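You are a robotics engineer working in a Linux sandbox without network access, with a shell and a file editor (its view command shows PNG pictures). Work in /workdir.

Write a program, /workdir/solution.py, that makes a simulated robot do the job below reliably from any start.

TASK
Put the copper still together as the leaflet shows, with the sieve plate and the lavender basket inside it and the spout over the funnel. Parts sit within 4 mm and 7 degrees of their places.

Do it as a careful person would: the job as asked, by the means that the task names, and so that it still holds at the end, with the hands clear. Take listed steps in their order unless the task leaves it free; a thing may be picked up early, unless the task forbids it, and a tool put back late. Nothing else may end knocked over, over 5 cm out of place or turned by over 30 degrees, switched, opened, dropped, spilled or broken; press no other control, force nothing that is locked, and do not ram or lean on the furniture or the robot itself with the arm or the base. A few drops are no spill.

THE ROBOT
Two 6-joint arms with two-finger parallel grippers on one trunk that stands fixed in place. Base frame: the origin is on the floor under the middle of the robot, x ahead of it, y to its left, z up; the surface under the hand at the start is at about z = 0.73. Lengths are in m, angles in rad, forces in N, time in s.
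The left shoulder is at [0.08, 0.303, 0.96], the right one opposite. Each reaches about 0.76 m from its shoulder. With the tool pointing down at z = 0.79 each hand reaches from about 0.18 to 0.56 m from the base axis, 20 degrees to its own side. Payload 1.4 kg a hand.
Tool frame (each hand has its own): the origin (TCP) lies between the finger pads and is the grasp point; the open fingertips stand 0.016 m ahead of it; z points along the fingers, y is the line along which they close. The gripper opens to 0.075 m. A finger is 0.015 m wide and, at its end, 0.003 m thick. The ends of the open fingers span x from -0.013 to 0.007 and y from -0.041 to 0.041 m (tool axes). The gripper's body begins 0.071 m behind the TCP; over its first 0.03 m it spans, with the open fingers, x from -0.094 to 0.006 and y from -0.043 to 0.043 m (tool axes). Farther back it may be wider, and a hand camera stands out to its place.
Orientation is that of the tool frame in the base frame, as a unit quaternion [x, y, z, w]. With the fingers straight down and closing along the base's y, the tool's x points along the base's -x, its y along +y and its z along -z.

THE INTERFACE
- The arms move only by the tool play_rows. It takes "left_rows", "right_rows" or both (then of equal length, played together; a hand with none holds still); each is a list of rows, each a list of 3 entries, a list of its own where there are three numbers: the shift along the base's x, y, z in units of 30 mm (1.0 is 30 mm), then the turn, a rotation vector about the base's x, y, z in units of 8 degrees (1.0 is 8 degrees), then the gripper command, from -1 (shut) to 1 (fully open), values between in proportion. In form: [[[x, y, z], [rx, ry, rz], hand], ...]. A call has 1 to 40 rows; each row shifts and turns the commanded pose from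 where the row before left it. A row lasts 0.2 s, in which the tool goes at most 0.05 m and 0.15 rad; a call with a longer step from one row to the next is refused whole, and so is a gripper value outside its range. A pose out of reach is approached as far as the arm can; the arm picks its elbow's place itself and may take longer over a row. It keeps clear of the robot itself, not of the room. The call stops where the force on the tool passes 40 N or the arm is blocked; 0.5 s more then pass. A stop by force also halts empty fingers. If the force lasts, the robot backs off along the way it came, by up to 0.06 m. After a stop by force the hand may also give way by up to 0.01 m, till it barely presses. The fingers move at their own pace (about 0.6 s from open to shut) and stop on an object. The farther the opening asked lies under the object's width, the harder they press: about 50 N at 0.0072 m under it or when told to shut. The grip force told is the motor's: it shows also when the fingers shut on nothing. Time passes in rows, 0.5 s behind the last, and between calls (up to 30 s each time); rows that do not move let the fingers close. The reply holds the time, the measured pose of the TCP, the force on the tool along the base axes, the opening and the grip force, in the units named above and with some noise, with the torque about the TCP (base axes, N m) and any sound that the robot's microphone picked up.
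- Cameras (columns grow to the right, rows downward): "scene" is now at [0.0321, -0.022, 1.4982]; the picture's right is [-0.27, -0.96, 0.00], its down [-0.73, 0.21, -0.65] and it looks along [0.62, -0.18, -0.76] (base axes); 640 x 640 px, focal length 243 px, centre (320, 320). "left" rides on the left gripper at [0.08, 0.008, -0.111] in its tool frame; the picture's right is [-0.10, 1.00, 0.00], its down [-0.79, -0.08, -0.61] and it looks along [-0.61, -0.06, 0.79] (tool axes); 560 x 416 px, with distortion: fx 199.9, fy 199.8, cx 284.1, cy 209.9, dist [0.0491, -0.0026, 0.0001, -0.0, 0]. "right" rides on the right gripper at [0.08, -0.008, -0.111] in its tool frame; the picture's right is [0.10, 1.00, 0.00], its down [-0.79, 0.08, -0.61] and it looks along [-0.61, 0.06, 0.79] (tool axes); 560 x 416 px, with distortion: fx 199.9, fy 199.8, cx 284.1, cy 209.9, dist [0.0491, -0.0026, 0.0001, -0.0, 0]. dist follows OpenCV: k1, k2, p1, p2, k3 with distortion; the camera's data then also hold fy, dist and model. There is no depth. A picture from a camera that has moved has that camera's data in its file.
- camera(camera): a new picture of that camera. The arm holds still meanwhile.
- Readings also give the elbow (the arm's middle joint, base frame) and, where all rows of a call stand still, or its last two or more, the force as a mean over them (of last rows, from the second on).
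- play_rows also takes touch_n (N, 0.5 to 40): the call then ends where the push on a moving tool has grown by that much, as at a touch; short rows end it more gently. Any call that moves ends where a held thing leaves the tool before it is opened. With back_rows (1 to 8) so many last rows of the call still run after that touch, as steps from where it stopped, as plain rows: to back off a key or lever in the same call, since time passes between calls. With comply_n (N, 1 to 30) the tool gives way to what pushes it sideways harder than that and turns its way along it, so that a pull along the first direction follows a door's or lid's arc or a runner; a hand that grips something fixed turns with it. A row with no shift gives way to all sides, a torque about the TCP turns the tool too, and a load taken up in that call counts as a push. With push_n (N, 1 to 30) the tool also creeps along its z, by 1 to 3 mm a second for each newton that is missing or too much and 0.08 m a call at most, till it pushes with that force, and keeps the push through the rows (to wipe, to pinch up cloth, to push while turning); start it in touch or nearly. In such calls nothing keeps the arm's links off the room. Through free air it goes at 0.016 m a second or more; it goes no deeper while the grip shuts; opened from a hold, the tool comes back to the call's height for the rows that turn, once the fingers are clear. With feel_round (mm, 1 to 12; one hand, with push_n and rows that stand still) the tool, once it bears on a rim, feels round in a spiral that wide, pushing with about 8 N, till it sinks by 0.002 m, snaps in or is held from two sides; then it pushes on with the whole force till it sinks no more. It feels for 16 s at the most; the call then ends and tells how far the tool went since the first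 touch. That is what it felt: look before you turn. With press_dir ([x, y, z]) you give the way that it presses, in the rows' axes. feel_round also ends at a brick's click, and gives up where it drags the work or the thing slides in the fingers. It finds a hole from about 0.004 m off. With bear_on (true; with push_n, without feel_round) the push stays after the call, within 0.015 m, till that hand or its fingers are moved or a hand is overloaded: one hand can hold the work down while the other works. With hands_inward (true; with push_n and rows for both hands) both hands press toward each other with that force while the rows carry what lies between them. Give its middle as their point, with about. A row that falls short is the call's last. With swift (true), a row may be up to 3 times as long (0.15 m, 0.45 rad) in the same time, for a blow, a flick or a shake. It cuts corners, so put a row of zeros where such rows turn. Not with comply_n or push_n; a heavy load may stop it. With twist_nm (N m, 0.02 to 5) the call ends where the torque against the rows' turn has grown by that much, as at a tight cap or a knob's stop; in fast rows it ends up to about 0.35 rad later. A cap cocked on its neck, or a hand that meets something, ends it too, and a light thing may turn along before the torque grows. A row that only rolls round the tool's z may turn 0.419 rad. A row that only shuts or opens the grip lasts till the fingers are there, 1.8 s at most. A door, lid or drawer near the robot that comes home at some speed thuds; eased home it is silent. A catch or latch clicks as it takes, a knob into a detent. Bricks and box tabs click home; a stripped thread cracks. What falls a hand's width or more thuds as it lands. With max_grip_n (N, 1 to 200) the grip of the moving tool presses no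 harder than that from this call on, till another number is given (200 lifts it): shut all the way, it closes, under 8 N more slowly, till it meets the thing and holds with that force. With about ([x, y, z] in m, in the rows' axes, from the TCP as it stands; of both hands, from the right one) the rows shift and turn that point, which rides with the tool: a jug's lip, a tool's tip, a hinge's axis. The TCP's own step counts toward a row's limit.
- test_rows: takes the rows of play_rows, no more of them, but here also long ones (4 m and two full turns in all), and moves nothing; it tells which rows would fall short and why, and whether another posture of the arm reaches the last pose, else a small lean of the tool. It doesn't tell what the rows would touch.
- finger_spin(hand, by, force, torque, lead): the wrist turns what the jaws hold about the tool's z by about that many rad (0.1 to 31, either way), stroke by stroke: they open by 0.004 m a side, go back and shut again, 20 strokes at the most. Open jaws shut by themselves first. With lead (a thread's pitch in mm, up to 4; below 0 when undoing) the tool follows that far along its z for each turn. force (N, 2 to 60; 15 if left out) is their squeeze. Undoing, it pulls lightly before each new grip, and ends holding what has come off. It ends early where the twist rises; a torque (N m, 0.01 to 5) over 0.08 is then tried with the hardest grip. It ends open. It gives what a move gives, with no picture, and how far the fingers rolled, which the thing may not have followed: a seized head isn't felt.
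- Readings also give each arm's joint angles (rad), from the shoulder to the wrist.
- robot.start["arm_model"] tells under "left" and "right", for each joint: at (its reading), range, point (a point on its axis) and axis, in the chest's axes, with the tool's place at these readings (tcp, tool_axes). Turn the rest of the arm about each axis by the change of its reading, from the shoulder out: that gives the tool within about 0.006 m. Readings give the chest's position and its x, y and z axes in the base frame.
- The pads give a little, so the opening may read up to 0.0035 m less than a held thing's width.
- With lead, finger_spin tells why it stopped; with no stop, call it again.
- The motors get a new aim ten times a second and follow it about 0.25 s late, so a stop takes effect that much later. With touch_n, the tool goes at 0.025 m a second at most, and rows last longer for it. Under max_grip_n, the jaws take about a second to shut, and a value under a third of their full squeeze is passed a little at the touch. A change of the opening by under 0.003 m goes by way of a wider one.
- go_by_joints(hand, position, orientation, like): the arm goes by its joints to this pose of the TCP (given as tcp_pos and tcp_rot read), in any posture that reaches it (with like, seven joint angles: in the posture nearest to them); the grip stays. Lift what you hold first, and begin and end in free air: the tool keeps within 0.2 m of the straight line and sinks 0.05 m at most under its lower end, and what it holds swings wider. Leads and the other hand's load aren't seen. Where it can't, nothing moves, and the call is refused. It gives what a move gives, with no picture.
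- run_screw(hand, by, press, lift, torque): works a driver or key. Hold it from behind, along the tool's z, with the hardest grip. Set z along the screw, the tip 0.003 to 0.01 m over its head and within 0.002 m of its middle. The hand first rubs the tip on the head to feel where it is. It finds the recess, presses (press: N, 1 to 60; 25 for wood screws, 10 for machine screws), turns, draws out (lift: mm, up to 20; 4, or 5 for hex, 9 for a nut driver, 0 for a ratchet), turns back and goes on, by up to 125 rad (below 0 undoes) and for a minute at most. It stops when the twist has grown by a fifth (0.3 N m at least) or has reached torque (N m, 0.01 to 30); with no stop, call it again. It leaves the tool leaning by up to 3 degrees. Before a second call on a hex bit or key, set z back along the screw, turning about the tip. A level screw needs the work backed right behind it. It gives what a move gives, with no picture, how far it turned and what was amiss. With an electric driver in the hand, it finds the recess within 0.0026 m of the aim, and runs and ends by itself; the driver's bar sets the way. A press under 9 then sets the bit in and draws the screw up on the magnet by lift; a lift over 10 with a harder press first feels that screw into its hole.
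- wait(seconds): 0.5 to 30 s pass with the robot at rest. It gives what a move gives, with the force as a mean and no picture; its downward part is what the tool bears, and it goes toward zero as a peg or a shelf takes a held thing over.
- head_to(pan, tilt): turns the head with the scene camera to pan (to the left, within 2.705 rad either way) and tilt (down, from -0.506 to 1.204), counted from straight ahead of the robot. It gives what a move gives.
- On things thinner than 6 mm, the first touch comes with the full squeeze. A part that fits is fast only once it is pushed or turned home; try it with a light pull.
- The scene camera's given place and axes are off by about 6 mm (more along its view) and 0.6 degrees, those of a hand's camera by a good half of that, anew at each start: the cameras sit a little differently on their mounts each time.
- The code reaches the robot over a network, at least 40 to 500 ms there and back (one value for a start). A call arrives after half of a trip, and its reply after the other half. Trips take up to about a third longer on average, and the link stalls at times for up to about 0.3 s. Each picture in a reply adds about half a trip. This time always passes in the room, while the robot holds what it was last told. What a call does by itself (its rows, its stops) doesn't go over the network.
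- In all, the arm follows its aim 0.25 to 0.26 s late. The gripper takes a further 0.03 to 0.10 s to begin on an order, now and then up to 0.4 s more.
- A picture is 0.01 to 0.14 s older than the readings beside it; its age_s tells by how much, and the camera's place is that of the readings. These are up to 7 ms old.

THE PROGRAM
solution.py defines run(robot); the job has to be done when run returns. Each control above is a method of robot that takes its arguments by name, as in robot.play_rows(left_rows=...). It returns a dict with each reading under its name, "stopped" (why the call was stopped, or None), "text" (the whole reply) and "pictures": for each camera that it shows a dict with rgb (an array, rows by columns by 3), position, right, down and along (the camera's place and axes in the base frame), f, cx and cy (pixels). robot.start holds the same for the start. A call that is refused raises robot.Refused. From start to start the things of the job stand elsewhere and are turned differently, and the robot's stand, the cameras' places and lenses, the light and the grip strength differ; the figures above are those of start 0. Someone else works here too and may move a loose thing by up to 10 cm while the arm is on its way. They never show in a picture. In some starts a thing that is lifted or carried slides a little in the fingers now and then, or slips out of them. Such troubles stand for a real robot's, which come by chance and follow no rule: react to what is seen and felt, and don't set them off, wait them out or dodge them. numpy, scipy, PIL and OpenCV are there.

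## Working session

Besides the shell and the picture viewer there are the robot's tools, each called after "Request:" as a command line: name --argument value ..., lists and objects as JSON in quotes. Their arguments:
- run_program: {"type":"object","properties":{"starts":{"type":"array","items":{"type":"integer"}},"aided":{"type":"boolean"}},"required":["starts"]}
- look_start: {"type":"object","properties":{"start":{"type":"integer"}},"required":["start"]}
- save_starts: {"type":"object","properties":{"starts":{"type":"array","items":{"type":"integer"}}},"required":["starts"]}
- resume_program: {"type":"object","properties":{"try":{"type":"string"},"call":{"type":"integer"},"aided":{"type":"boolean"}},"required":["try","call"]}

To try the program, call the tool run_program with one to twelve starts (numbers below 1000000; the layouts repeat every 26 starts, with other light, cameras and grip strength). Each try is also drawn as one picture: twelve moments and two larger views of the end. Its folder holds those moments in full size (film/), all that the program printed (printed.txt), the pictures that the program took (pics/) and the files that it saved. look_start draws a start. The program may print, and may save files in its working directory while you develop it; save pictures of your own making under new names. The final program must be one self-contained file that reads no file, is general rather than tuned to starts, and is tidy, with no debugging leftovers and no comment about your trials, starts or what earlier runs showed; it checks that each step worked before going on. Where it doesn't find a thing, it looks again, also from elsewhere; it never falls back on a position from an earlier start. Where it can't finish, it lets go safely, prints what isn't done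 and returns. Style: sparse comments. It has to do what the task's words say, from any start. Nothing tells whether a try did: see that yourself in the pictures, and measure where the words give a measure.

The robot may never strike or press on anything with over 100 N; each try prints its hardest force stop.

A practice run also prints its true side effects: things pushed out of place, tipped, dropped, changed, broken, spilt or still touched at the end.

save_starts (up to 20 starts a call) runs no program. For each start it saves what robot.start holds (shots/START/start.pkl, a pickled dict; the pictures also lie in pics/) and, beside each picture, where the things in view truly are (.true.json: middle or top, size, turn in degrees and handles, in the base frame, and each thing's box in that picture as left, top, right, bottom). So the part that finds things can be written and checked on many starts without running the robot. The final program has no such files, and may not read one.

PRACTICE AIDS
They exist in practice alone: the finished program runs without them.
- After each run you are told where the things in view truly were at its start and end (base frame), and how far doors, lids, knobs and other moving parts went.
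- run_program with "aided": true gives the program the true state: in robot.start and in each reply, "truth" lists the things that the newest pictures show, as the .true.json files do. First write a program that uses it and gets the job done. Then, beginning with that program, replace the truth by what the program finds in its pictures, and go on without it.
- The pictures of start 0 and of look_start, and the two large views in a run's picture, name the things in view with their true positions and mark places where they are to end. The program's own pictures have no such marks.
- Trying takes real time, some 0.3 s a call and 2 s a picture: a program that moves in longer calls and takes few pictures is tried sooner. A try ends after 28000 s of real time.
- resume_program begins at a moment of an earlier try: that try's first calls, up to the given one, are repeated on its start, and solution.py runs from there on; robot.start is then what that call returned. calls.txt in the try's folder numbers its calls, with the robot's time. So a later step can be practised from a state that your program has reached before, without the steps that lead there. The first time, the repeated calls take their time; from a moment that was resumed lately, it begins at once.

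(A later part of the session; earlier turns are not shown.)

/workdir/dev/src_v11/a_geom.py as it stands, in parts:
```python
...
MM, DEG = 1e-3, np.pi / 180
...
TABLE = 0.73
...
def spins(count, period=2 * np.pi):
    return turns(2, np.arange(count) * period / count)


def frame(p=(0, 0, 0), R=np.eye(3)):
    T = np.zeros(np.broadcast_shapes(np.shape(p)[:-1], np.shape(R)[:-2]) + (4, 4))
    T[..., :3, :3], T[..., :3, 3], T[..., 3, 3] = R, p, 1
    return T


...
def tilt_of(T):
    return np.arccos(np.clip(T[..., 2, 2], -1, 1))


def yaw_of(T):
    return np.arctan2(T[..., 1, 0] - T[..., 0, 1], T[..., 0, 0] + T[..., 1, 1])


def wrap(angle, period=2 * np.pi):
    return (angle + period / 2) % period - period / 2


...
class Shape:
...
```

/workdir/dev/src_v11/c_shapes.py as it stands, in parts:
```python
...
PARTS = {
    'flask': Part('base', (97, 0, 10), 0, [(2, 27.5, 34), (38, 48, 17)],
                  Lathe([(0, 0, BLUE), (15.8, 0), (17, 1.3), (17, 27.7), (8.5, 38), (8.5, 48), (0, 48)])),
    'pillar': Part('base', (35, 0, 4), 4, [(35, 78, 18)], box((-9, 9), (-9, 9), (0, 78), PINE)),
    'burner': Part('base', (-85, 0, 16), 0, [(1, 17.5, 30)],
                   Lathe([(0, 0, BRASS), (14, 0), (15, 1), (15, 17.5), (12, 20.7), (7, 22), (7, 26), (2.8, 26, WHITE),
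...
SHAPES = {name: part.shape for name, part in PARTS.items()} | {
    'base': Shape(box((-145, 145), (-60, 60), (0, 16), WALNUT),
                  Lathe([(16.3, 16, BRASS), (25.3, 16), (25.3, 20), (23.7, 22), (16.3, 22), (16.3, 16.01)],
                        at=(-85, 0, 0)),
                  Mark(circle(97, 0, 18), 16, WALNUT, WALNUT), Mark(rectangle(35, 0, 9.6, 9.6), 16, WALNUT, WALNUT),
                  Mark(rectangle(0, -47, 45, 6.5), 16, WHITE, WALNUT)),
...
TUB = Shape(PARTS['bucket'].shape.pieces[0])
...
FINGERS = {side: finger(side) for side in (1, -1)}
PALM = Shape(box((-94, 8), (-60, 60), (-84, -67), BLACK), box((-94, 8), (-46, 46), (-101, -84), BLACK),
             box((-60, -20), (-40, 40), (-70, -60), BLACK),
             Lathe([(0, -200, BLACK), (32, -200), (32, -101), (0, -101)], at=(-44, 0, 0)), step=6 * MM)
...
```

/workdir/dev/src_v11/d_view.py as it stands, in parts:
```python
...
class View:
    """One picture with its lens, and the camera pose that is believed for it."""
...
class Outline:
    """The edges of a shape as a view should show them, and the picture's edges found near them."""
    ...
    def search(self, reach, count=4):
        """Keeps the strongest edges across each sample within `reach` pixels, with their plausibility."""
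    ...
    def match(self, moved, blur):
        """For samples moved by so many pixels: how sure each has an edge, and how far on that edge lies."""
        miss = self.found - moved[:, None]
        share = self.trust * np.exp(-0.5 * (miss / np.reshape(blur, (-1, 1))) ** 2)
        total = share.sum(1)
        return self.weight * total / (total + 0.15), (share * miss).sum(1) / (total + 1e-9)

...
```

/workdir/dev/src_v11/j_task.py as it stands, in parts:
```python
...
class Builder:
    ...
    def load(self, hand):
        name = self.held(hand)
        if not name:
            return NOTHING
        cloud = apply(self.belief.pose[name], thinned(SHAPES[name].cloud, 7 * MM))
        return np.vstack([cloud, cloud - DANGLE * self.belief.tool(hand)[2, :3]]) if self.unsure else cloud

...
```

View /workdir/pics/a.png

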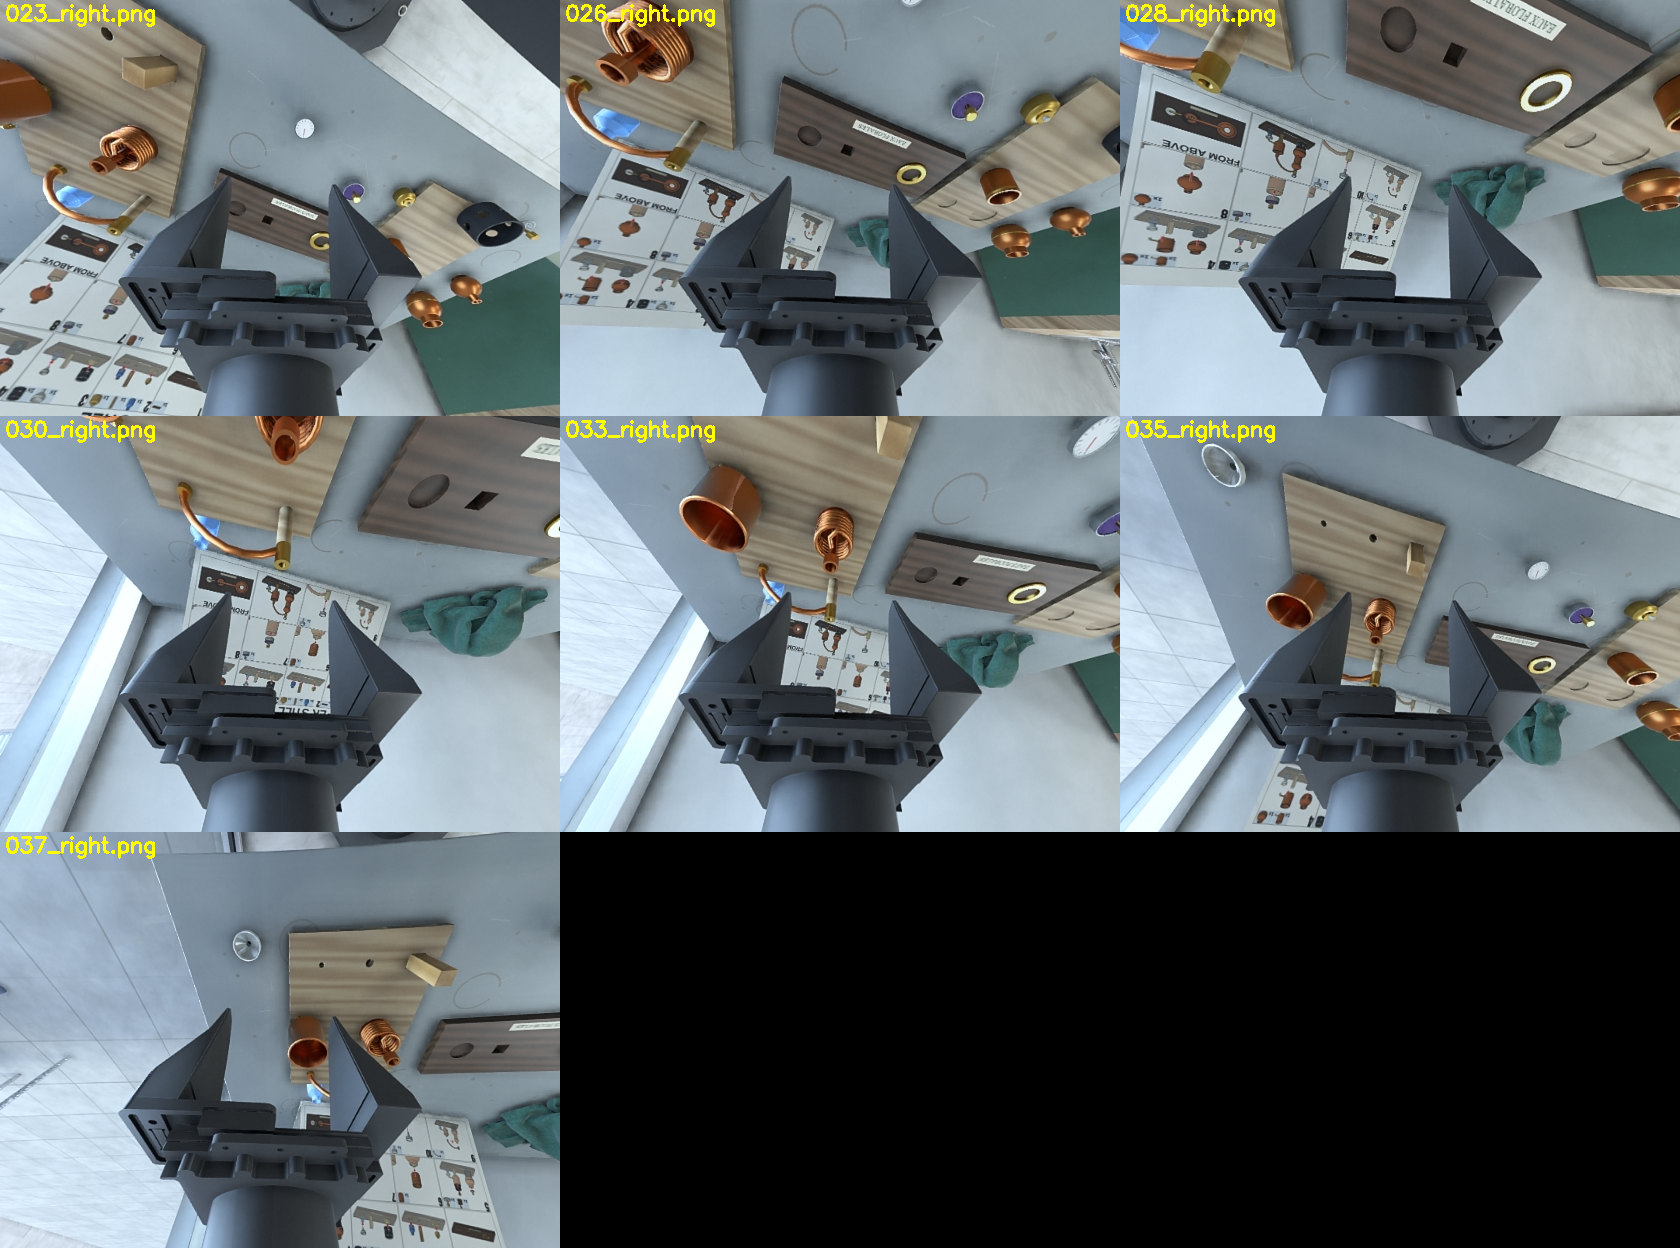

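```bash
cd /workdir/src; cat d_view.py g_find.py
```

```text
# ---------------------------------------------------------------- pictures

GLARE = 0.4  # pixels by which the bright side of an edge spreads over the dark one

# Mean, spread and correlations of each material's log colour (R/G, G/B, G) relative to the table's.
MATERIALS = {
    COPPER: (0.54, 0.57, -0.73, 0.14, 0.18, 0.40, 0.85, -0.72, -0.59),
    BRASS: (0.21, 0.56, -0.34, 0.08, 0.22, 0.44, 0.83, -0.68, -0.49),
    BLUE: (-0.28, -0.33, -0.13, 0.08, 0.08, 0.22, 0.76, -0.34, 0),
    PURPLE: (0.19, -0.44, -0.67, 0.05, 0.08, 0.25, 0, 0, 0),
    BLACK: (0.01, -0.04, -1.3, 0.055, 0.07, 0.40, 0.69, 0, 0),
    WHITE: (0.02, 0, 0.24, 0.035, 0.04, 0.30, 0.6, 0, -0.3),
    STEEL: (0, -0.03, -0.08, 0.04, 0.05, 0.32, 0.75, 0, -0.2),
    PINE: (0.16, 0.19, -0.10, 0.046, 0.07, 0.22, 0.88, -0.47, -0.44),
    WALNUT: (0.13, 0.05, -0.45, 0.06, 0.06, 0.25, 0.86, -0.75, -0.65),
    GREY: (0, 0, 0, 0.038, 0.045, 0.16, 0.85, 0, 0),
    GREEN: (-0.38, 0.1, -0.5, 0.1, 0.06, 0.3, -0.3, 0.3, 0),
}
TINT_LOW, TINT_STEP, TINT_BINS = np.array([-1, -1, -3]), np.array([0.025, 0.025, 0.125]), np.array([88, 100, 36])


def tints(rgb):
    r, g, b = np.moveaxis(np.log(rgb + np.float32(6)), -1, 0)
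    return np.stack([r - g, g - b, g], -1)


def likeness_table():
    """For each material and tint: how well the material explains it, next to the one that does so best."""
    grid = (np.indices(TINT_BINS).reshape(3, -1).T + 0.5) * TINT_STEP + TINT_LOW
    density = np.full((len(MATERIALS) + 1, len(grid)), 0.02, np.float32)
    for colour, (*m, ab, al, bl) in MATERIALS.items():
        cov = np.array([[1, ab, al], [ab, 1, bl], [al, bl, 1]]) * np.outer(m[3:], m[3:])
        far = dot((grid - m[:3]) @ np.linalg.inv(cov), grid - m[:3])
        density[colour] = 0.07 * (1 + far / 5) ** -4 / np.sqrt(np.linalg.det(cov))
    density[ANY] = density.max(0)
    return density / (density + 0.1 * density[ANY]) * 1.1


LIKENESS = likeness_table()


class View:
    """One picture with its lens, and the camera pose that is believed for it."""

    def __init__(self, name, picture):
        self.name, self.rgb = name, np.ascontiguousarray(picture['rgb'][..., :3], np.uint8)
        u, _, v = np.linalg.svd(np.array([picture['right'], picture['down'], picture['along']], float).T)
        self.told = self.pose = frame(picture['position'], u @ v)
        self.f = np.array([picture['f'], picture.get('fy', picture['f'])], float)
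        self.c = np.array([picture['cx'], picture['cy']], float)
        self.k = np.array(picture.get('dist', (0, 0)), float)[:2]
        self.size = np.array(self.rgb.shape[1::-1])
        self.q, self.width, self.seen, self.fixed, self.blockers, self.white = {}, {}, {}, [], [], None

    def balance(self):
        """Takes the table's colour from the spots where it should be bare."""
        spots = np.mgrid[0.27:0.8:0.02, -0.5:0.3:0.02, TABLE:1].reshape(3, -1).T
        spots = spots[self.project(spots)[1]]
        spots = spots[~self.hidden(spots + MM * Z)]
        x, y = self.project(spots)[0].astype(int).T
        seen = tints(self.rgb[y, x] if len(spots) > 20 else self.rgb[::9, ::9].reshape(-1, 3))
        self.white = np.array([-0.04, -0.03, 4.9])
        for width in (2.5, 2, 1.5, 1, 1):
            weight = np.exp(-0.5 * norm((seen - self.white) / (0.04, 0.04, 0.25) / width, axis=1) ** 2) + 1e-12
            self.white = weight @ seen / weight.sum()

    def tint_bins(self, rgb):
        if self.white is None:
            self.balance()
        bins = ((tints(rgb) - self.white - TINT_LOW) / TINT_STEP).astype(int)
        return np.ravel_multi_index(np.moveaxis(bins, -1, 0), TINT_BINS, 'clip').astype(np.int32)

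    def project(self, points):
        """Pixels of world points, and whether they lie in the picture."""
        p = (points - self.pose[:3, 3]) @ self.pose[:3, :3]
        x = p[..., :2] / np.maximum(p[..., 2:], 1e-3)
        r2 = np.minimum(dot(x, x), 4)[..., None]
        pixels = x * (1 + r2 * (self.k[0] + r2 * self.k[1])) * self.f + self.c
        return pixels, (p[..., 2] > 0.02) & (pixels > 3).all(-1) & (pixels < self.size - 4).all(-1)

    def slope(self, points):
        """How the pixels of world points move with them, (n, 2, 3)."""
        p = (points - self.pose[:3, 3]) @ self.pose[:3, :3]
        x = p[:, :2] / p[:, 2:]
        r2 = dot(x, x)[:, None, None]
        lens = (1 + r2 * (self.k[0] + r2 * self.k[1])) * np.eye(2) \
            + 2 * (self.k[0] + 2 * r2 * self.k[1]) * x[:, :, None] * x[:, None]
        pinhole = np.concatenate([np.broadcast_to(np.eye(2), lens.shape), -x[:, :, None]], 2) / p[:, 2:, None]
        return self.f[:, None] * lens @ pinhole @ self.pose[:3, :3].T

    def may_show(self, shape, T):
        towards = apply(T, shape.centre) - self.pose[:3, 3]
        distance = norm(towards)
        if distance < 1.2 * shape.radius:
            return True
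        off_axis = np.arccos(towards @ self.pose[:3, 2] / distance)
        return off_axis < 1.05 + np.arcsin(shape.radius / distance) and shape.radius * self.f[0] > 4 * distance

    def hidden(self, points, skip=None):
        hidden = np.zeros(len(points), bool)
        for name, shape, T in self.blockers:
            if name != skip and len(points):
                back = inv(T)
                hidden |= shape.hides(apply(back, self.pose[:3, 3]), apply(back, points))
        return hidden


class Outline:
    """The edges of a shape as a view should show them, and the picture's edges found near them."""

    def __init__(self, view, shape, T, name=None, spacing=2.5, alone=False):
        eye = view.pose[:3, 3]
        self.view, self.range = view, norm(apply(T, shape.centre) - eye)
        step = max(spacing * self.range / view.f[0], shape.radius / 40)
        rows = shape.edges(apply(inv(T), eye), step)
        points = apply(T, rows[:, :3])
        keep = view.project(points)[1]
        if not alone:
            keep[keep] = ~view.hidden(points[keep] + 0.4 * MM * rows[keep, 9:12] @ T[:3, :3].T, name)
        rows, points = rows[keep], points[keep]
        slope = view.slope(points)
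        tangent = (slope @ (rows[:, 3:6] @ T[:3, :3].T)[..., None])[..., 0]
        side = (slope @ (rows[:, 6:9] @ T[:3, :3].T)[..., None])[..., 0]
        normal = unit(tangent[:, ::-1] * (1, -1))
        self.normal = normal * np.where(dot(normal, side) < 0, -1, 1)[:, None]
        self.rows, self.points, self.pixels = rows, points, view.project(points)[0]
        self.weight = np.minimum(norm(tangent, axis=1) * step / spacing, 1)
        pull = np.einsum('ni,nij->nj', self.normal, slope)
        self.jacobian = np.hstack([pull, cross(points, pull)])

    def __len__(self):
        return len(self.points)

    def search(self, reach, count=4):
        """Keeps the strongest edges across each sample within `reach` pixels, with their plausibility."""
        offsets = np.arange(-reach - 0.5, reach + 0.6, 0.5)
        at = (self.pixels[:, None] + self.normal[:, None] * offsets[:, None]).astype(np.float32)
        gx, gy = (cv2.remap(g, at, None, cv2.INTER_CUBIC) for g in gradients(self.view))
        nx, ny = self.normal.T[:, :, None, None].astype(np.float32)
        across, along = norm(gx * nx + gy * ny, axis=2), norm(gy * nx - gx * ny, axis=2)
        before, middle, after = across[:, :-2], across[:, 1:-1], across[:, 2:]
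        strength = np.maximum(middle - 1.5 * along[:, 1:-1], 0) * (middle > before) * (middle >= after)
        best = np.argsort(-strength / (1 + abs(offsets[1:-1]) / reach), axis=1)[:, :count]
        before, middle, after, strength = (np.take_along_axis(a, best, 1) for a in (before, middle, after, strength))
        peak = np.clip((after - before) / (2 * middle - before - after + 1e-6), -2, 2)
        self.found = offsets[1:-1][best] + 0.25 * peak
        at = self.pixels[:, None] + self.normal[:, None] * self.found[..., None]
        near, far = (cv2.remap(self.view.rgb, (at + s * self.normal[:, None]).astype(np.float32), None,
                               cv2.INTER_LINEAR).astype(int) for s in (-1.5, 1.5))
        self.found += GLARE * (far - near).sum(2) / ((far + near).sum(2) + 3)
        self.trust = strength / (strength + 6)
        for rgb, colour in ((near, self.rows[:, 12:13]), (far, self.rows[:, 13:14])):
            self.trust *= 0.12 + 0.88 * LIKENESS[colour.astype(int), self.view.tint_bins(rgb)]
        return self

    def match(self, moved, blur):
        """For samples moved by so many pixels: how sure each has an edge, and how far on that edge lies."""
        miss = self.found - moved[:, None]
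        share = self.trust * np.exp(-0.5 * (miss / np.reshape(blur, (-1, 1))) ** 2)
        total = share.sum(1)
        return self.weight * total / (total + 0.15), (share * miss).sum(1) / (total + 1e-9)

    def support(self, moved=0.0, blur=0.8):
        return self.match(moved + np.zeros(len(self)), blur)[0].sum() / (self.weight.sum() + 1e-9)


@functools.lru_cache(6)
def gradients(view):
    image = view.rgb.astype(np.float32)
    image = cv2.GaussianBlur(image + 0.7 * (image - image.mean(2, keepdims=True)), (0, 0), 0.5)
    return cv2.Scharr(image, -1, 1, 0) / 32, cv2.Scharr(image, -1, 0, 1) / 32


# ---------------------------------------------------------------- finding things

SUPPORTS = ('table', 'base', 'boiler board', 'cooler board')
TELLTALES = ({WALNUT}, {COPPER}, {PURPLE, BLUE, BRASS}, {BLACK, PINE, WHITE})


def grid(centre, half, step, levels):
    xs, ys = (c + np.arange(-round(h / step), round(h / step) + 1) * step for c, h in zip(centre, half))
    return np.stack(np.meshgrid(xs, ys, levels, indexing='ij'), -1)


def telltale(shape):
    return next(tuple(colours & shape.colours) for colours in TELLTALES if colours & shape.colours)


class Clues:
    """What a view offers to a search: edges by direction, colours, and the pixels that nothing explains yet."""

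    def __init__(self, view):
        self.view, self.bins = view, view.tint_bins(cv2.blur(view.rgb, (2, 2)) if view.name in HANDS else view.rgb)
        gx, gy = gradients(view)
        xx, xy, yy = dot(gx, gx), dot(gx, gy), dot(gy, gy)
        across = [np.sqrt(np.maximum(c * c * xx + 2 * c * s * xy + s * s * yy, 0)).astype(np.float32)
                  for c, s in turns(2, np.arange(8) * np.pi / 8)[:, :2, 0]]
        strength = (np.maximum(across[d] - 1.5 * across[d - 4], 0) for d in range(8))
        self.edges = np.array([cv2.dilate((255 * e / (e + 10)).astype(np.uint8), np.ones((3, 3))) for e in strength])
        self.busy = np.clip(np.sqrt(xx + yy) / 15 - 0.3, 0, 1)
        self.green = cv2.blur(LIKENESS[GREEN][self.bins], (5, 5)) > 0.7
        self.free = None

    def explain(self, layout):
        view = self.view
        view.blockers, free = layout, 1 - cv2.dilate(self.green.astype(np.uint8), np.ones((5, 5)))
        for name, shape, T in layout:
            if name in SUPPORTS:
                for p in Outline(view, shape, T, name, 2).pixels:
                    cv2.circle(free, p.round().astype(int), 2, 0, -1)
            if view.may_show(shape, T):
                for hull in shape.hulls[name in SUPPORTS:]:
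                    corners = cv2.convexHull(view.project(apply(T, hull))[0].round().astype(np.int32))
                    cv2.fillConvexPoly(free, corners, 0)
                    cv2.polylines(free, [corners], True, 0, 2)
        self.free = free

    def interest(self, shape, points):
        """How much unexplained detail in the shape's colours lies where these points show, and whether they show."""
        colours = list(telltale(shape))
        detail = 1 if WALNUT in colours else self.busy + 0.15 * (1 - LIKENESS[[GREY, PINE]].max(0)[self.bins])
        image = (LIKENESS[colours].max(0) ** 3)[self.bins] * self.free * detail
        blur = min(shape.radius / 4, 0.01) * self.view.f[0] / (self.view.pose[2, 3] - TABLE + 0.05)
        image, room = (cv2.GaussianBlur(a.astype(np.float32), (0, 0), blur) for a in (image, self.free))
        pixels, inside = self.view.project(points)
        x, y = np.moveaxis(pixels.astype(int) * inside[..., None], -1, 0)
        return np.sqrt(image[y, x] / (room[y, x] + 0.05)), inside * room[y, x]

    def scan(self, shape, T, shifts):
        """The evidence for the shape at each small shift from a pose."""
        outline = Outline(self.view, shape, T, spacing=3, alone=True)
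        centre, (width, height) = apply(T, shape.centre), self.view.size
        moves = np.rint(self.view.project(centre + shifts)[0] - self.view.project(centre)[0]).astype(int) @ (1, width)
        on, near, far = ((np.rint(outline.pixels + s * outline.normal).astype(int) @ (1, width) + moves[:, None])
                         .clip(0, width * height - 1) for s in (0, -2, 2))
        direction = np.rint(np.arctan2(*outline.normal.T[::-1]) * 8 / np.pi).astype(int) % 8
        fits = self.edges.reshape(8, -1)[direction, on] / np.float32(255)
        for at, colour in ((near, outline.rows[:, 12]), (far, outline.rows[:, 13])):
            fits *= 0.15 + 0.85 * LIKENESS[colour.astype(int), self.bins.ravel()[at]]
        return ((fits - 0.2) * self.free.ravel()[on]) @ outline.weight


def fit(shape, T, prior, views):
    """Refines a pose on the edges of several views. Returns it with its support and the number of edges behind that."""
    total, firm = np.zeros(6), np.linalg.inv(prior)
    for reach, blurs in ((6, (3, 2, 1.5)), (3, (1.5, 1, 0.8)), (2, (0.8, 0.7))):
        outlines = [o.search(reach) for o in (Outline(view, shape, T) for view in views) if len(o)]
        slopes, step = [o.jacobian @ lever(apply(T, shape.centre)) for o in outlines], np.zeros(6)
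        for blur in blurs:
            H, b = firm.copy(), -firm @ (total + step)
            for outline, J in zip(outlines, slopes):
                sure, miss = outline.match(J @ step, blur)
                H, b = H + 0.5 * (J.T * sure) @ J / blur ** 2, b + 0.5 * (J.T * sure) @ miss / blur ** 2
            step += np.linalg.solve(H, b)
        T, total = nudged(T @ frame(shape.centre), step) @ frame(-shape.centre), total + step
    weight = sum(o.weight.sum() for o in outlines)
    return T, sum(o.match(J @ step, 0.8)[0].sum() for o, J in zip(outlines, slopes)) / (weight + 10), weight


def seeds(shape, clues, places, count, tried=()):
    """The most promising of these places (x, y, level, 3) for the middle of a shape."""
    values, shares = zip(*(c.interest(shape, places) for c in clues))
    score = (np.sum(np.multiply(values, shares), 0) / (np.sum(shares, 0) + 0.7)).max(2)
    score = cv2.GaussianBlur(score, (0, 0), 70 * shape.radius, borderType=cv2.BORDER_CONSTANT)
    found = []
    while len(found) < count and score.max() > 0:
        best = places[np.unravel_index(score.argmax(), score.shape)][0, :2]
        score[norm(places[:, :, 0, :2] - best, axis=-1) < 0.015 + min(shape.radius / 3, 0.02)] = 0
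        if all(norm(best - spot) > 0.008 for spot in tried):
            found.append(best)
    return found


def ground_map(clues, places, worth, unexplained=True):
    """The mean worth of the colours that the views show at these places."""
    total, weight = 0, 0.05
    for clue in clues:
        pixels, inside = clue.view.project(places)
        x, y = np.moveaxis(pixels.astype(int) * inside[..., None], -1, 0)
        counted = clue.free[y, x] | (clue.green[y, x] & (not unexplained))
        share = inside * counted * 0.3 / norm(places - clue.view.pose[:3, 3], axis=-1)
        total, weight = total + share * worth[clue.bins[y, x]], weight + share
    return total / weight


def best_patch(values, places, half):
    """Middle and rotation of the rectangle that covers the most value on a grid."""
    step, options = norm(places[1, 0] - places[0, 0]), []
    cells = grid((0, 0), [norm(half)] * 2, step, [0])[:, :, 0]
    for R in spins(45, np.pi):
        kernel = (abs(cells @ R)[..., :2] < half).all(-1)
        score = cv2.filter2D(values, -1, kernel / kernel.sum(), borderType=cv2.BORDER_CONSTANT)
        options.append((score.max(), places.reshape(-1, 3)[score.argmax(), :2], R))
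    return max(options, key=lambda o: o[0])[1:]


def best_views(clues, point, count):
    def merit(clue):
        pixel, inside = clue.view.project(point)
        x, y = np.clip(pixel.astype(int), 8, clue.view.size - 8)
        return inside * (0.02 + clue.free[y - 8:y + 8, x - 8:x + 8].mean()) / norm(point - clue.view.pose[:3, 3])
    return [c for c in sorted(clues, key=merit, reverse=True)[:count] if merit(c) > 0]


def candidates(shape, clues, spots, rotations, floors, prior, keep, looks=5):
    """Fitted poses near these spots, as (support, edges, pose), best first."""
    reach, step = (0.012 + shape.radius / 5, 0.002) if shape.radius < 0.1 else (0.024, 0.004)
    rough, corners = [], np.vstack(shape.hulls)
    for spot in spots:
        shifts = grid((0, 0), (reach, reach), step, floors(spot)).reshape(-1, 3)
        views = best_views(clues, np.r_[spot, TABLE + shifts[-1, 2] + shape.centre[2]], 3 if shape.radius < 0.1 else 4)
        for R in rotations if views else ():
            T = frame(np.r_[spot - (R @ shape.centre)[:2], TABLE - (corners @ R[2]).min()], R)
            score = sum(c.scan(shape, T, shifts) for c in views)
            rough.append((score.max(), shifted(T, shifts[score.argmax()])))
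    rough.sort(key=lambda r: -r[0])
    tried, fitted = [], []
    for score, T in rough:
        if len(tried) < keep and not any(norm(difference(T, U) * (1, 1, 1, 0.02, 0.02, 0.02)) < 0.007 for U in tried):
            tried.append(T)
            views = [c.view for c in best_views(clues, apply(T, shape.centre), looks)]
            T, support, weight = fit(shape, T, prior, views)
            fitted.append((support, weight, T))
    return sorted(fitted, key=lambda f: -f[0])
```

```bash
cd /workdir/src; sed -n 95,273p e_belief.py; cut -c1-150 /tmp/rp99/notes.txt | tail -n +41; cat /tmp/rp99.out
```

```text
    def loosen(self, name, cov):
        self.cov[self.slot[name], self.slot[name]] += cov

    def loosen_together(self, names, cov):
        """These resting things may have moved as one, by a twist about the first of them."""
        A = np.zeros((len(self.cov), 6))
        for name in names:
            A[self.slot[name]] = lever((self.pose[names[0]] - self.pose[name])[:3, 3])
        self.cov += A @ cov @ A.T

    def advance(self, hand, q):
        """Takes a new joint reading. The first joint lags by its backlash; other play is forgotten with distance."""
        keep = np.exp(-norm(q - self.q[hand]) / 0.3)
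        s = np.arange(PLAY.start, PLAY.stop) + self.slot[hand].start
        self.lag[hand] = np.clip(self.lag[hand] + self.q[hand][0] - q[0], -BACKLASH, BACKLASH)
        self.q[hand] = q
        self.error[hand][PLAY] *= keep
        self.cov[s] *= keep
        self.cov[:, s] *= keep
        self.cov[s, s] += (1 - keep ** 2) * SLACK ** 2

    def bend(self, hand, q):
        e = self.error[hand]
        return e[ZEROS] + e[PLAY] + sag(hand, q) @ (COMPLIANCE + e[GIVE]) + self.lag[hand] * np.eye(6)[0]

    def joints(self, hand):
        return self.q[hand] + self.bend(hand, self.q[hand])

    def reading_for(self, hand, joints):
        q = joints
        for _ in range(3):
            q = joints - self.bend(hand, q)
        return q

    def stand(self, hand):
        """Where the arm is really mounted, as a motion of its nominal place."""
        return nudged(frame(root(hand)), USUAL_STAND + self.error[hand][STAND]) @ frame(-root(hand))

    def tool(self, hand):
        return self.stand(hand) @ forward(hand, self.joints(hand))

    def lens(self, name):
        e = self.error[name][-6:]
        return frame(e[:3], rot(e[3:]))

    def world(self, name):
        return self.tool(self.holder[name]) @ self.pose[name] if name in self.holder else self.pose[name]

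    def camera(self, view):
        return (self.tool(view.name) @ MOUNT[view.name] if view.name in HANDS else view.told) @ self.lens(view.name)

    def tool_jacobian(self, hand):
        points, axes, _ = chain(hand, self.joints(hand))
        stand = self.stand(hand)
        points, axes = apply(stand, points), axes @ stand[:3, :3].T
        S = np.vstack([cross(points, axes).T, axes.T])
        A = np.zeros((6, len(self.cov)))
        A[:, self.slot[hand]] = np.hstack([S, S, S @ sag(hand, self.q[hand]), lever(points[0]), np.zeros((6, 6))])
        return A

    def camera_jacobian(self, view):
        A = self.tool_jacobian(view.name) if view.name in HANDS else np.zeros((6, len(self.cov)))
        stop = self.slot[view.name].stop
        A[:, stop - 6:stop] = lever(view.pose[:3, 3]) @ both(view.pose)
        return A

    def jacobian(self, name):
        """How the state twists a thing, or a hand, about the world's origin."""
        if name in HANDS:
            return self.tool_jacobian(name)
        hand = self.holder.get(name)
        A = self.tool_jacobian(hand) if hand else np.zeros((6, len(self.cov)))
        A[:, self.slot[name]] = lever(self.world(name)[:3, 3]) @ (both(self.tool(hand)) if hand else np.eye(6))
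        return A

    def hand_over(self, name, hand):
        """From now on the thing rides with this hand, or rests in the world if there is none."""
        T, A = self.world(name), self.jacobian(name)
        A = lever(-T[:3, 3]) @ (A - self.tool_jacobian(hand) if hand else A)
        self.holder.pop(name, None)
        if hand:
            self.holder[name] = hand
            T, A = inv(self.tool(hand)) @ T, both(self.tool(hand)).T @ A
        F = np.eye(len(self.cov))
        F[self.slot[name]] = A
        self.pose[name], self.cov = T, F @ self.cov @ F.T

    def correct(self, step):
        for name, s in self.slot.items():
            if name in self.error:
                self.error[name] += step[s]
            elif name in self.pose:
                self.pose[name] = nudged(self.pose[name], step[s])

    def measure(self, A, miss, noise):
        gain = np.linalg.solve(A @ self.cov @ A.T + noise, A @ self.cov).T
        self.cov = self.cov - gain @ A @ self.cov
        self.cov = (self.cov + self.cov.T) / 2
        self.correct(gain @ miss)

    def expect(self, name, T, noise, parent=None):
        """A thing should be at this pose, which is as uncertain as its parent's."""
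        now, A = self.world(name), self.jacobian(name) - (self.jacobian(parent) if parent else 0)
        self.measure(lever(-now[:3, 3]) @ A, difference(T, now), noise)

    def centre_in_grip(self, name, point):
        """This point of a held thing lies midway between the pads."""
        T, A = self.pose[name], np.zeros((1, len(self.cov)))
        A[0, self.slot[name]] = np.r_[Y, cross(T[:3, :3] @ point, Y)]
        self.loosen(name, np.outer(A[0, self.slot[name]], A[0, self.slot[name]]) * (2 * MM) ** 2)
        self.measure(A, -apply(T, point)[1:2], variances(0.25 * MM))

    def observe(self, view, layout):
        """Fits all things to the edges of a picture. `layout` lists name, shape and pose of what may be in it."""
        identity, total, seen = np.eye(len(self.cov)), np.zeros(len(self.cov)), {}
        for lap in range(4):
            view.pose, view.blockers = self.camera(view), layout(view)
            camera, groups = self.camera_jacobian(view), []
            for name, shape, T in view.blockers:
                owner = name.split(':')[0]
                if name.endswith(':') or not view.may_show(shape, T):
                    continue
                outline = Outline(view, shape, T, name)
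                if len(outline) >= 8:
                    A = self.jacobian(owner) - camera
                    doubt = np.sqrt(dot(outline.jacobian @ (A @ self.cov @ A.T), outline.jacobian))
                    doubt = np.minimum(doubt, (20, 2, 1, 1)[lap])
                    outline.search(min(int(3 + 2.5 * doubt.max()), 50), 4 if lap else 6)
                    groups.append((name, outline, A, doubt, model_error(shape, T, view)))
            if not groups:
                return {}
            step = np.zeros(len(self.cov))
            around = [g for g in groups if g[0] in self.pose and g[0] not in self.holder] or groups
            if lap == 0 and np.median(np.concatenate([g[3] for g in around])) > 2.5:
                step, ease = self.best_guess(around), (0.3, 0.2, 0.15, 0.1)
            else:
                ease = (1, 0.7, 0.5, 0.35, 0.2, 0.1, 0, 0, 0)
            for share in ease:
                H, b = np.zeros_like(identity), np.zeros(len(identity))
                for name, outline, A, doubt, floor in groups:
                    J, blur = outline.jacobian, np.hypot(0.6, share * doubt)
                    moved = J @ (A @ step)
                    sure, miss = outline.match(moved, blur)
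                    weighted = J.T * sure / blur ** 2
                    damp = np.linalg.inv(np.eye(6) + weighted @ J @ floor)
                    H += A.T @ (damp @ weighted @ J) @ A
                    b += A.T @ (damp @ weighted @ (miss + moved + J @ (A @ total)))
                posterior = np.linalg.solve(identity + self.cov @ H, self.cov)
                step = posterior @ b - total
            self.correct(step)
            total += step
            moves = {g[0]: g[1].jacobian @ (g[2] @ step) for g in groups}
            seen = {g[0]: (g[1].support(moves[g[0]]), g[1].weight.sum()) for g in groups}
            if max(np.percentile(abs(m), 80) for m in moves.values()) < 1.2 and ease[-1] == 0:
                break
        self.cov = (posterior + posterior.T) / 2
        view.pose, view.blockers = self.camera(view), layout(view)
        return seen

    def best_guess(self, groups):
        """Searches the poses of the chief thing before the camera for the one at which all edges fit best."""
        chief = max(groups, key=lambda g: np.minimum(g[3], 8) @ g[1].weight)[2]
        spread_ = chief @ self.cov @ chief.T + 1e-12 * np.eye(6)
        gain = self.cov @ chief.T @ np.linalg.inv(spread_)
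        every = max(sum(len(g[1]) for g in groups) // 400, 1)
        J = np.vstack([g[1].jacobian @ (g[2] @ gain) for g in groups])[::every]
        found = np.vstack([g[1].found for g in groups])[::every]
        trust = np.vstack([g[1].trust * g[1].weight[:, None] for g in groups])[::every]
        rng, factor, offsets = np.random.default_rng(0), np.linalg.cholesky(spread_), np.arange(-60, 61)
        _, scales, axes = np.linalg.svd(J @ factor, full_matrices=False)
        factor, guesses = factor @ axes.T, 1.3 * rng.normal(size=(8000, 6))
        for blur, keep in ((6, 200), (4.5, 100), (3, 50), (2, 30), (1.5, 20), (1.2, 1)):
            table = (trust[..., None] * np.exp(-0.5 * ((found[..., None] - offsets) / blur) ** 2)).max(1)
            moved = np.clip(np.rint(guesses @ (J @ factor).T).astype(int) + 60, 0, 120)
            score = table[np.arange(len(J)), moved].sum(1) - 0.5 * dot(guesses, guesses)
            best, jitter = guesses[np.argsort(-score)[:keep]], blur / np.hypot(3 * scales / np.sqrt(len(J)), 2 * blur)
            guesses = np.vstack([best, np.repeat(best, 20, 0) + jitter * rng.normal(size=(20 * keep, 6))])
        return gain @ factor @ best[0]
153 burner   shut 29.2 of 30.0 [-0.0 0.0] e-0.8 -0.9 1.3 r0.4
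158 burner   lifted [-0.5 0.3] g[0.2 0.3 23.8 0.6] F-0 0 0 w29 | burn 0.64/95 base 0.75/190
   diverges at 163 [ 2. -2. 62. -0.  0.  6.]
163 burner   slide? 0.10 -> 0.11 [ 0.2  0.  20.2  3.  -0.8 -0. ] [-0.0 0.1] g[0.5 0.4 25.0 0.0] F-0 0 0 w29
163 burner   over [-0.0 0.1] g[0.5 0.4 25.0 0.0] e0.3 -1.2 89.6 r5.8 F-0 0 0 w29 | burn 0.10/95 base 0.76/238 LOW basket 0.31/87
163 base     SETBACK the burner has shifted in the fingers [-0.0 0.3]
   diverges at 166 [175.  15.  51.  -4. -19.  36.]
166 burner   slide? 0.06 -> 0.07 [-0.2 -0.4 18.   0.   3.2  0.1] [1.3 -19.7] g[0.3 0.4 24.5 0.2] F-0 0 0 w29
166 burner   over [1.3 -19.7] g[0.3 0.4 24.5 0.2] e173.1 16.2 103.8 r41.3 F-0 0 0 w29 | burn 0.06/96 base 0.76/318
   diverges at 168 [172.  82.  55. -31. -29. -21.]
168 burner   slide? 0.10 -> 0.13 [ 0.3  0.1 19.9  0.6  0.6 -0.1] [-32.7 -18.9] g[0.0 0.4 24.7 0.8] F-0 0 0 w29
168 burner   near [-32.7 -18.9] g[0.0 0.4 24.7 0.8] e171.6 74.3 105.9 r46.5 F-0 0 0 w29 | burn 0.10/96 base 0.71/227 LOW basket 0.26/104
168 burner   aligned [-4.6 -3.9] g[0.0 0.4 24.7 0.8] e0.3 0.1 33.4 r6.8 F-0 0 0 w29
168 burner   pressed gap 30.0 of 30.0  [-4.6 -3.9] g[0.0 0.4 24.7 0.8] F-0 0 0 w29
   diverges at 170 [156. -50.  26.   6. -35.  84.]
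170 burner   left [-0.0 -0.0] F-0 0 0 w51 | base 0.78/260 LOW basket 0.29/89
   diverges at 173 [86. -5.  5.  0. -1. 15.]
173 burner   inspect [1.8 -0.3] F-0 0 0 w51 | burn 0.04/77 base 0.68/272
   diverges at 175 [120.  85. -26. -16. -20. -88.]
175 burner   inspect [1.4 -0.9] F-0 0 0 w51 | burn 0.06/63 base 0.70/232 LOW bucket 0.08/35
175 burner   LOST     
   diverges at 178 [-29. 309. -19.  53.  31.  27.]
178 bucket   inspect [-0.0 -0.1] F-0 0 0 w51 | pill 0.75/59 LOW basket 0.29/97
   diverges at 180 [-89. 263. -32.  18.  58. 142.]
180 bucket   inspect [-0.0 -0.1] F-0 0 0 w51 | pill 0.76/64
   diverges at 183 [-60. 297. -86.  48.  39.  23.]
183 bucket   inspect [-0.0 -0.1] F-0 0 0 w51 | pill 0.40/21 LOW basket 0.26/122
183 bucket   LOST     
   diverges at 189 [ 29.  14. -93. -16.  15.  -6.]
189 basket   inspect [-0.7 0.1] F-0 0 0 w51 | bask 0.63/129 colu 0.55/13
   diverges at 193 [ 23.  16. -46. -24.   4. -64.]
193 basket   inspect [-1.2 -0.2] F-0 0 0 w51 | bask 0.66/119 colu 0.61/83
193 basket   fault - [-0.1 -0.1]
   diverges at 195 [ 48. -89. -66. -11. -20. -30.]
195 burner   search    F-0 0 0 w51 | base 0.71/221
   diverges at 198 [  59. -183.  -85.   40.   14.   57.]
198 burner   search    F-0 0 0 w51 | base 0.70/194
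   diverges at 209 [  55. -181.  -71.   41.   13.   57.]
209 burner   search    F-0 0 0 w51 | base 0.75/227
Setback: the burner has shifted in the fingers
stop 211 left right
```

```bash
cd /workdir/dev; cat core.py ed.py; ls ../runs/*/rec.pkl | wc -l; ls -d ../runs/03[0-6]*; sed -n 1,60p ../src/e_belief.py; sed -n '/^class Shape/,/^def /p' ../src/a_geom.py; cat dg.py | head -40
```

```text
for _f in ['a_geom','b_arm','c_shapes','d_view','e_belief','f_rig','g_find','h_world','i_plan','j_task']: exec(compile(open(f'/workdir/src/{_f}.py').read(),_f+'.py','exec'))
np.set_printoptions(precision=4,suppress=True,linewidth=170)
def sub(f,a,b,cnt=1):
    f='/workdir/src/'+f;s=open(f).read();assert s.count(a)>=1,(f,a[:60]);open(f,'w').write(s.replace(a,b) if cnt==0 else s.replace(a,b,cnt))
def between(f,a,b,new):
    f='/workdir/src/'+f;s=open(f).read();i=s.index(a);j=s.index(b,i) if b else len(s);open(f,'w').write(s[:i]+new+s[j:])
J,W,P,V,B,F,R='j_task.py','h_world.py','i_plan.py','d_view.py','e_belief.py','g_find.py','f_rig.py'
75
../runs/030_start60
../runs/030_start61
../runs/030_start63
../runs/030_start64
../runs/030_start71
../runs/030_start72
../runs/030_start73
../runs/030_start74
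../runs/031_start75
../runs/031_start76
../runs/031_start77
../runs/031_start78
../runs/031_start79
../runs/031_start80
../runs/031_start81
../runs/031_start82
../runs/031_start83
../runs/031_start84
../runs/032_start78
../runs/033_start85
../runs/033_start86
../runs/033_start87
../runs/033_start88
../runs/033_start89
../runs/033_start90
../runs/033_start91
../runs/033_start92
../runs/033_start93
../runs/033_start94
../runs/034_start92
../runs/035_start92
../runs/036_start101
../runs/036_start87
../runs/036_start89
../runs/036_start92


# ---------------------------------------------------------------- estimation

def variances(*sigmas):
    return np.diag(np.concatenate([np.atleast_1d(s) for s in sigmas]) ** 2.0)


def loose(shift, turn):
    return variances([shift * MM] * 3, [turn * DEG] * 3)


def resting(shift, yaw, height=0.1, tilt=0.1):
    return variances(np.array([shift, shift, height]) * MM, np.array([tilt, tilt, yaw]) * DEG)


def both(R):
    return np.kron(np.eye(2), R[:3, :3])


ZEROS, PLAY, GIVE, STAND, LENS = (slice(k, k + 6) for k in range(0, 30, 6))
BACKLASH, SLACK = 2.1e-3, np.array([1.8, 0.8, 1.2, 1.5, 1.2, 1.2]) * 1e-3
COMPLIANCE, USUAL_STAND = np.array([0.011, 0.009, 0.052, 0.12, 0.08, 0.002]), np.array([MM, 0, -4 * MM, 0, -DEG, 0])


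def arm_prior():
    """An arm's errors, which nearly cancel at the fingertips in the middle of its working space."""
    q = inverse('left', frame((0.38, 0.3, 0.9), DOWN))[0]
    points, axes, T = chain('left', q)
    swing, A = cross(axes, T[:3, 3] - points).T, np.eye(30)
    A[STAND][:3, ZEROS], A[STAND][:3, GIVE] = -swing, -swing @ sag('left', q)
    A[STAND][:3, STAND][:, 3:] = skew(T[:3, 3] - points[0])
    return A @ variances(np.array([1, 1.2, 1.5, 3, 2.5, 2.5]) * DEG, SLACK, [0.004, 0.005, 0.015, 0.04, 0.05, 0.006],
                         np.array([4, 3, 3]) * MM, np.array([0.5, 0.5, 0.01]) * DEG,
                         np.array([3, 3, 5]) * MM, [0.3 * DEG] * 3) @ A.T


ARM_PRIOR = arm_prior()
ARM_UPSET = 0.1 * ARM_PRIOR + variances([0] * 6, [1.3 * DEG] * 6, [0] * 18)
HEAD_PRIOR = variances(np.array([6, 6, 12]) * MM, [0.8 * DEG] * 3)


def model_error(shape, T, view):
    """How wrong a fit may be however many edges it has. Size tells little of distance, and ovals little of pitch."""
    if shape in FINGERS.values():
        return lever(T[:3, 3]) @ loose(0.4, 6) @ lever(T[:3, 3]).T
    centre = apply(T, shape.centre)
    sight = centre - view.pose[:3, 3]
    cov = variances([0.08 * MM + 4e-4 * norm(sight)] * 3, [0.15 * MM / shape.radius] * 3)
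    cov[:3, :3] += np.outer(sight, sight) * (0.7 * MM / shape.girth) ** 2
    pitch = cross(unit(sight), T[:3, 2])
    cov[3:, 3:] += np.outer(pitch, pitch) * (2.5 * DEG * (0.021 / shape.radius) ** 2) ** 2
    return lever(centre) @ cov @ lever(centre).T


class Belief:
    """One Kalman filter over the arms' errors (joint zeros, play, sag, camera mount) and the poses of all things."""

    def __init__(self):
        self.error = {'left': np.zeros(30), 'right': np.zeros(30), 'scene': np.zeros(6)}
class Shape:
    def __init__(self, *pieces, step=3 * MM):
        self.pieces, clouds = pieces, [p.cloud(step) for p in pieces]
        self.cloud = thinned(np.vstack(clouds), 0.8 * step)
        self.centre = (self.cloud.min(0) + self.cloud.max(0)) / 2
        self.radius = norm(self.cloud - self.centre, axis=1).max() + step / 2
        self.girth = np.median(np.ptp(self.cloud, axis=0))
        hulls = [ConvexHull(np.vstack([c, c - 0.1 * MM * Z]) if isinstance(p, Mark) else c)
                 for p, c in zip(pieces, clouds)]
        self.hulls, self.planes = [h.points[h.vertices] for h in hulls], [h.equations for h in hulls]
        self.colours = {int(c) for p in pieces for c in np.ravel(p.colour)}

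    def distance(self, points):
        """Roughly how far points lie outside the convex pieces."""
        return np.min([(points @ planes[:, :3].T + planes[:, 3]).max(-1) for planes in self.planes], 0)

    def hides(self, eye, points):
        hidden = np.zeros(len(points), bool)
        near = np.flatnonzero(segment_distance(self.centre[None], np.broadcast_to(eye, points.shape), points)[0]
                              < self.radius)
        if len(near):
            hidden[near] = np.any([p.hides(eye, points[near]) for p in self.pieces], 0)
        return hidden

    def edges(self, eye, step):
        parts = [p.edges(eye, step) for p in self.pieces]
        rows = np.vstack(parts)
        rows[:, 14] += 100 * np.repeat(np.arange(len(parts)), [len(p) for p in parts])
        return rows[~self.hides(eye, rows[:, :3] + 0.25 * MM * rows[:, 9:12])]
import sys,re,glob
for d in sorted(glob.glob('/workdir/runs/%s'%sys.argv[1]),key=lambda d:int(d.split('start')[1])):
    L=open(d+'/notes.txt').read().split('\n');out=[];mis=[]
    for l in L:
        m=re.search(r'fault ([\d.]+)',l);g=re.search(r'gap (-?[\d.]+)',l);s=re.search(r'slide\? ([\d.]+) -> ([\d.]+)',l)
        if m and float(m[1])<3: mis.append(l.split()[1][:3]+m[1].lstrip('0'))
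        if 'DROP' in l or 'LOST' in l or 'SETBACK' in l or 'found' in l or 'relay' in l or 'FINAL' in l or (g and not -3<float(g[1])<3.3) or (s and float(s[2])>float(s[1])+.02):
            if g: l=l[:l.index(' of ')].replace('pressed ','')+'/'+l.split(' of ')[1].split()[0]
            out.append(re.sub(r' +',' ',re.sub(r'np.float64\(([\d.]{4})\d*\)',r'\1',re.sub(r' F-?\d.*','',l.replace('base     SETBACK','!')))).strip()[:210 if 'FINAL' in l else 100])
    n=int(sys.argv[2]) if sys.argv[2:] else 25
    print('==',d.split('/')[-1],' '.join(mis));print('  '+' ; '.join(out[:n]+[o for o in out[n:] if 'FINAL' in o]))
```

```bash
cd /workdir/dev; export OMP_NUM_THREADS=1 OPENBLAS_NUM_THREADS=1; cat > spt.py <<'E'
from core import *
import pickle,glob,sys,time
SPOUT=Shape(PARTS['bucket'].shape.pieces[2])
def recs(f):
    with open(f,'rb') as h:
        while True:
            try: yield pickle.load(h)
            except Exception: return
def mkview(d,r):
    p=dict(r['pic']);f=glob.glob(f"{d}/pics/{r['n']:03d}_{r['cam']}.png")
    if not f: return None
    p['rgb']=cv2.imread(f[0])[...,::-1];v=View(r['cam'],p);v.pose=r['pose'];v.white=r['white'];v.width=r['width']
    own=[(':',sh,r['tools'][r['cam']]@frame(Y*s*r['width'][r['cam']]/2)) for s,sh in FINGERS.items()]+[(':',PALM,r['tools'][r['cam']])]
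    v.blockers=[(n,SHAPES[n],T) for n,T in r['things'].items()]+own
    return v
def ev(v,T,blur=1.2):
    v.blockers=[e for e in v.blockers if e[0]!='bucket']+[('bucket',TUB,T)]
    o=Outline(v,SPOUT,T)
    if not len(o): return 0,0
    return o.search(3).match(np.zeros(len(o)),blur)[0].sum(),o.weight.sum()
if __name__=='__main__':
  for f in sorted(glob.glob('/workdir/runs/0[23]*/rec.pkl'))[::-1][int(sys.argv[1]):int(sys.argv[2])]:
    d=f[:-8]
    for r in recs(f):
        if r['name']=='bucket' and r['tag'] in('inspect','left') and 'bucket' in r['things'] and r['cam']!='scene' and 'bucket' in r['truth']:
            v=mkview(d,r)
            if v is None: continue
            T=r['things']['bucket'];t=time.time()
            E=np.array([ev(v,T@frame(R=R)) for R in spins(90)]);m=E[:,0]-.3*E[:,1];far=np.arange(5,86);k=far[m[far].argmax()]
            print(d[-11:],r['n'],r['tag'],'z%.0f t%.0f dyaw %.0f'%((T[2,3]-TABLE)*1e3,tilt_of(T)/DEG,wrap(yaw_of(T)/DEG-r['truth']['bucket']['yaw'],360)),'true %.1f/%.1f=%.2f m%.1f'%(*E[0],E[0,0]/(E[0,1]+1e-9),m[0]),'rival@%d %.1f/%.1f m%.1f'%(k*4,*E[k],m[k]),'%.1fs'%(time.time()-t))
E
(python spt.py 0 12 > /tmp/s1.txt 2>&1 &); python spt.py 12 26 > /tmp/s2.txt 2>&1; sleep 5; cat /tmp/s1.txt /tmp/s2.txt | cut -c1-130
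```

```text
036_start92 121 inspect z16 t1 dyaw 0 true 1.6/34.0=0.05 m-8.6 rival@96 0.0/0.0 m0.0 0.4s
036_start89 323 left z73 t2 dyaw -2 true 3.3/31.0=0.11 m-6.0 rival@212 0.0/0.0 m0.0 0.3s
036_start87 307 inspect z16 t0 dyaw -0 true 0.5/7.1=0.07 m-1.6 rival@20 0.0/0.0 m0.0 0.3s
036_start87 386 left z73 t1 dyaw -0 true 1.7/12.1=0.14 m-2.0 rival@24 0.0/0.0 m0.0 0.3s
36_start101 74 inspect z16 t5 dyaw -1 true 1.0/27.4=0.04 m-7.2 rival@284 11.1/26.3 m3.3 0.3s
030_start73 255 inspect z72 t1 dyaw 1 true 1.8/38.0=0.05 m-9.6 rival@112 13.5/26.0 m5.7 0.3s
030_start72 256 left z72 t2 dyaw 1 true 0.6/8.9=0.07 m-2.1 rival@20 0.0/0.0 m0.0 0.3s
030_start72 258 inspect z71 t1 dyaw 0 true 3.3/34.0=0.10 m-6.9 rival@116 0.0/0.0 m0.0 0.3s
030_start64 332 inspect z28 t88 dyaw 149 true 2.0/28.6=0.07 m-6.6 rival@256 0.0/0.0 m0.0 0.2s
030_start64 336 inspect z29 t88 dyaw 149 true 0.4/16.3=0.02 m-4.5 rival@244 3.7/11.0 m0.4 0.2s
030_start64 373 left z28 t90 dyaw 24 true 1.9/40.0=0.05 m-10.1 rival@180 23.2/48.4 m8.7 0.2s
030_start64 375 inspect z28 t90 dyaw 25 true 0.6/17.2=0.03 m-4.6 rival@20 0.0/0.0 m0.0 0.2s
030_start64 377 inspect z28 t90 dyaw 25 true 2.7/27.0=0.10 m-5.4 rival@20 0.0/0.0 m0.0 0.2s
030_start64 379 inspect z28 t90 dyaw 25 true 0.0/0.0=0.00 m0.0 rival@336 1.1/3.2 m0.2 0.2s
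030_start64 622 left z72 t1 dyaw 1 true 3.5/34.8=0.10 m-6.9 rival@24 0.0/0.0 m0.0 0.3s
030_start61 285 inspect z16 t0 dyaw 0 true 1.7/6.2=0.28 m-0.1 rival@20 0.0/0.0 m0.0 0.2s
030_start60 264 inspect z-0 t1 dyaw -0 true 4.2/27.3=0.15 m-4.0 rival@224 0.0/0.0 m0.0 0.3s
029_start70 283 inspect z72 t0 dyaw 0 true 1.9/35.7=0.05 m-8.8 rival@108 0.0/0.0 m0.0 0.3s
029_start66 326 inspect z16 t0 dyaw -1 true 2.0/28.3=0.07 m-6.5 rival@212 0.0/0.0 m0.0 0.4s
029_start65 380 inspect z28 t90 dyaw -22 true 1.1/27.5=0.04 m-7.1 rival@248 0.0/0.0 m0.0 0.3s
029_start64 255 inspect z29 t89 dyaw -23 true 0.1/4.0=0.03 m-1.1 rival@172 7.0/11.8 m3.5 0.3s
029_start64 318 inspect z16 t1 dyaw 2 true 0.0/0.0=0.00 m0.0 rival@80 1.9/4.6 m0.6 0.3s
029_start63 287 inspect z16 t0 dyaw -0 true 4.7/28.8=0.16 m-4.0 rival@176 1.2/3.6 m0.1 0.3s
029_start63 335 inspect z71 t2 dyaw -2 true 0.0/0.0=0.00 m0.0 rival@296 7.9/23.5 m0.9 0.2s
```

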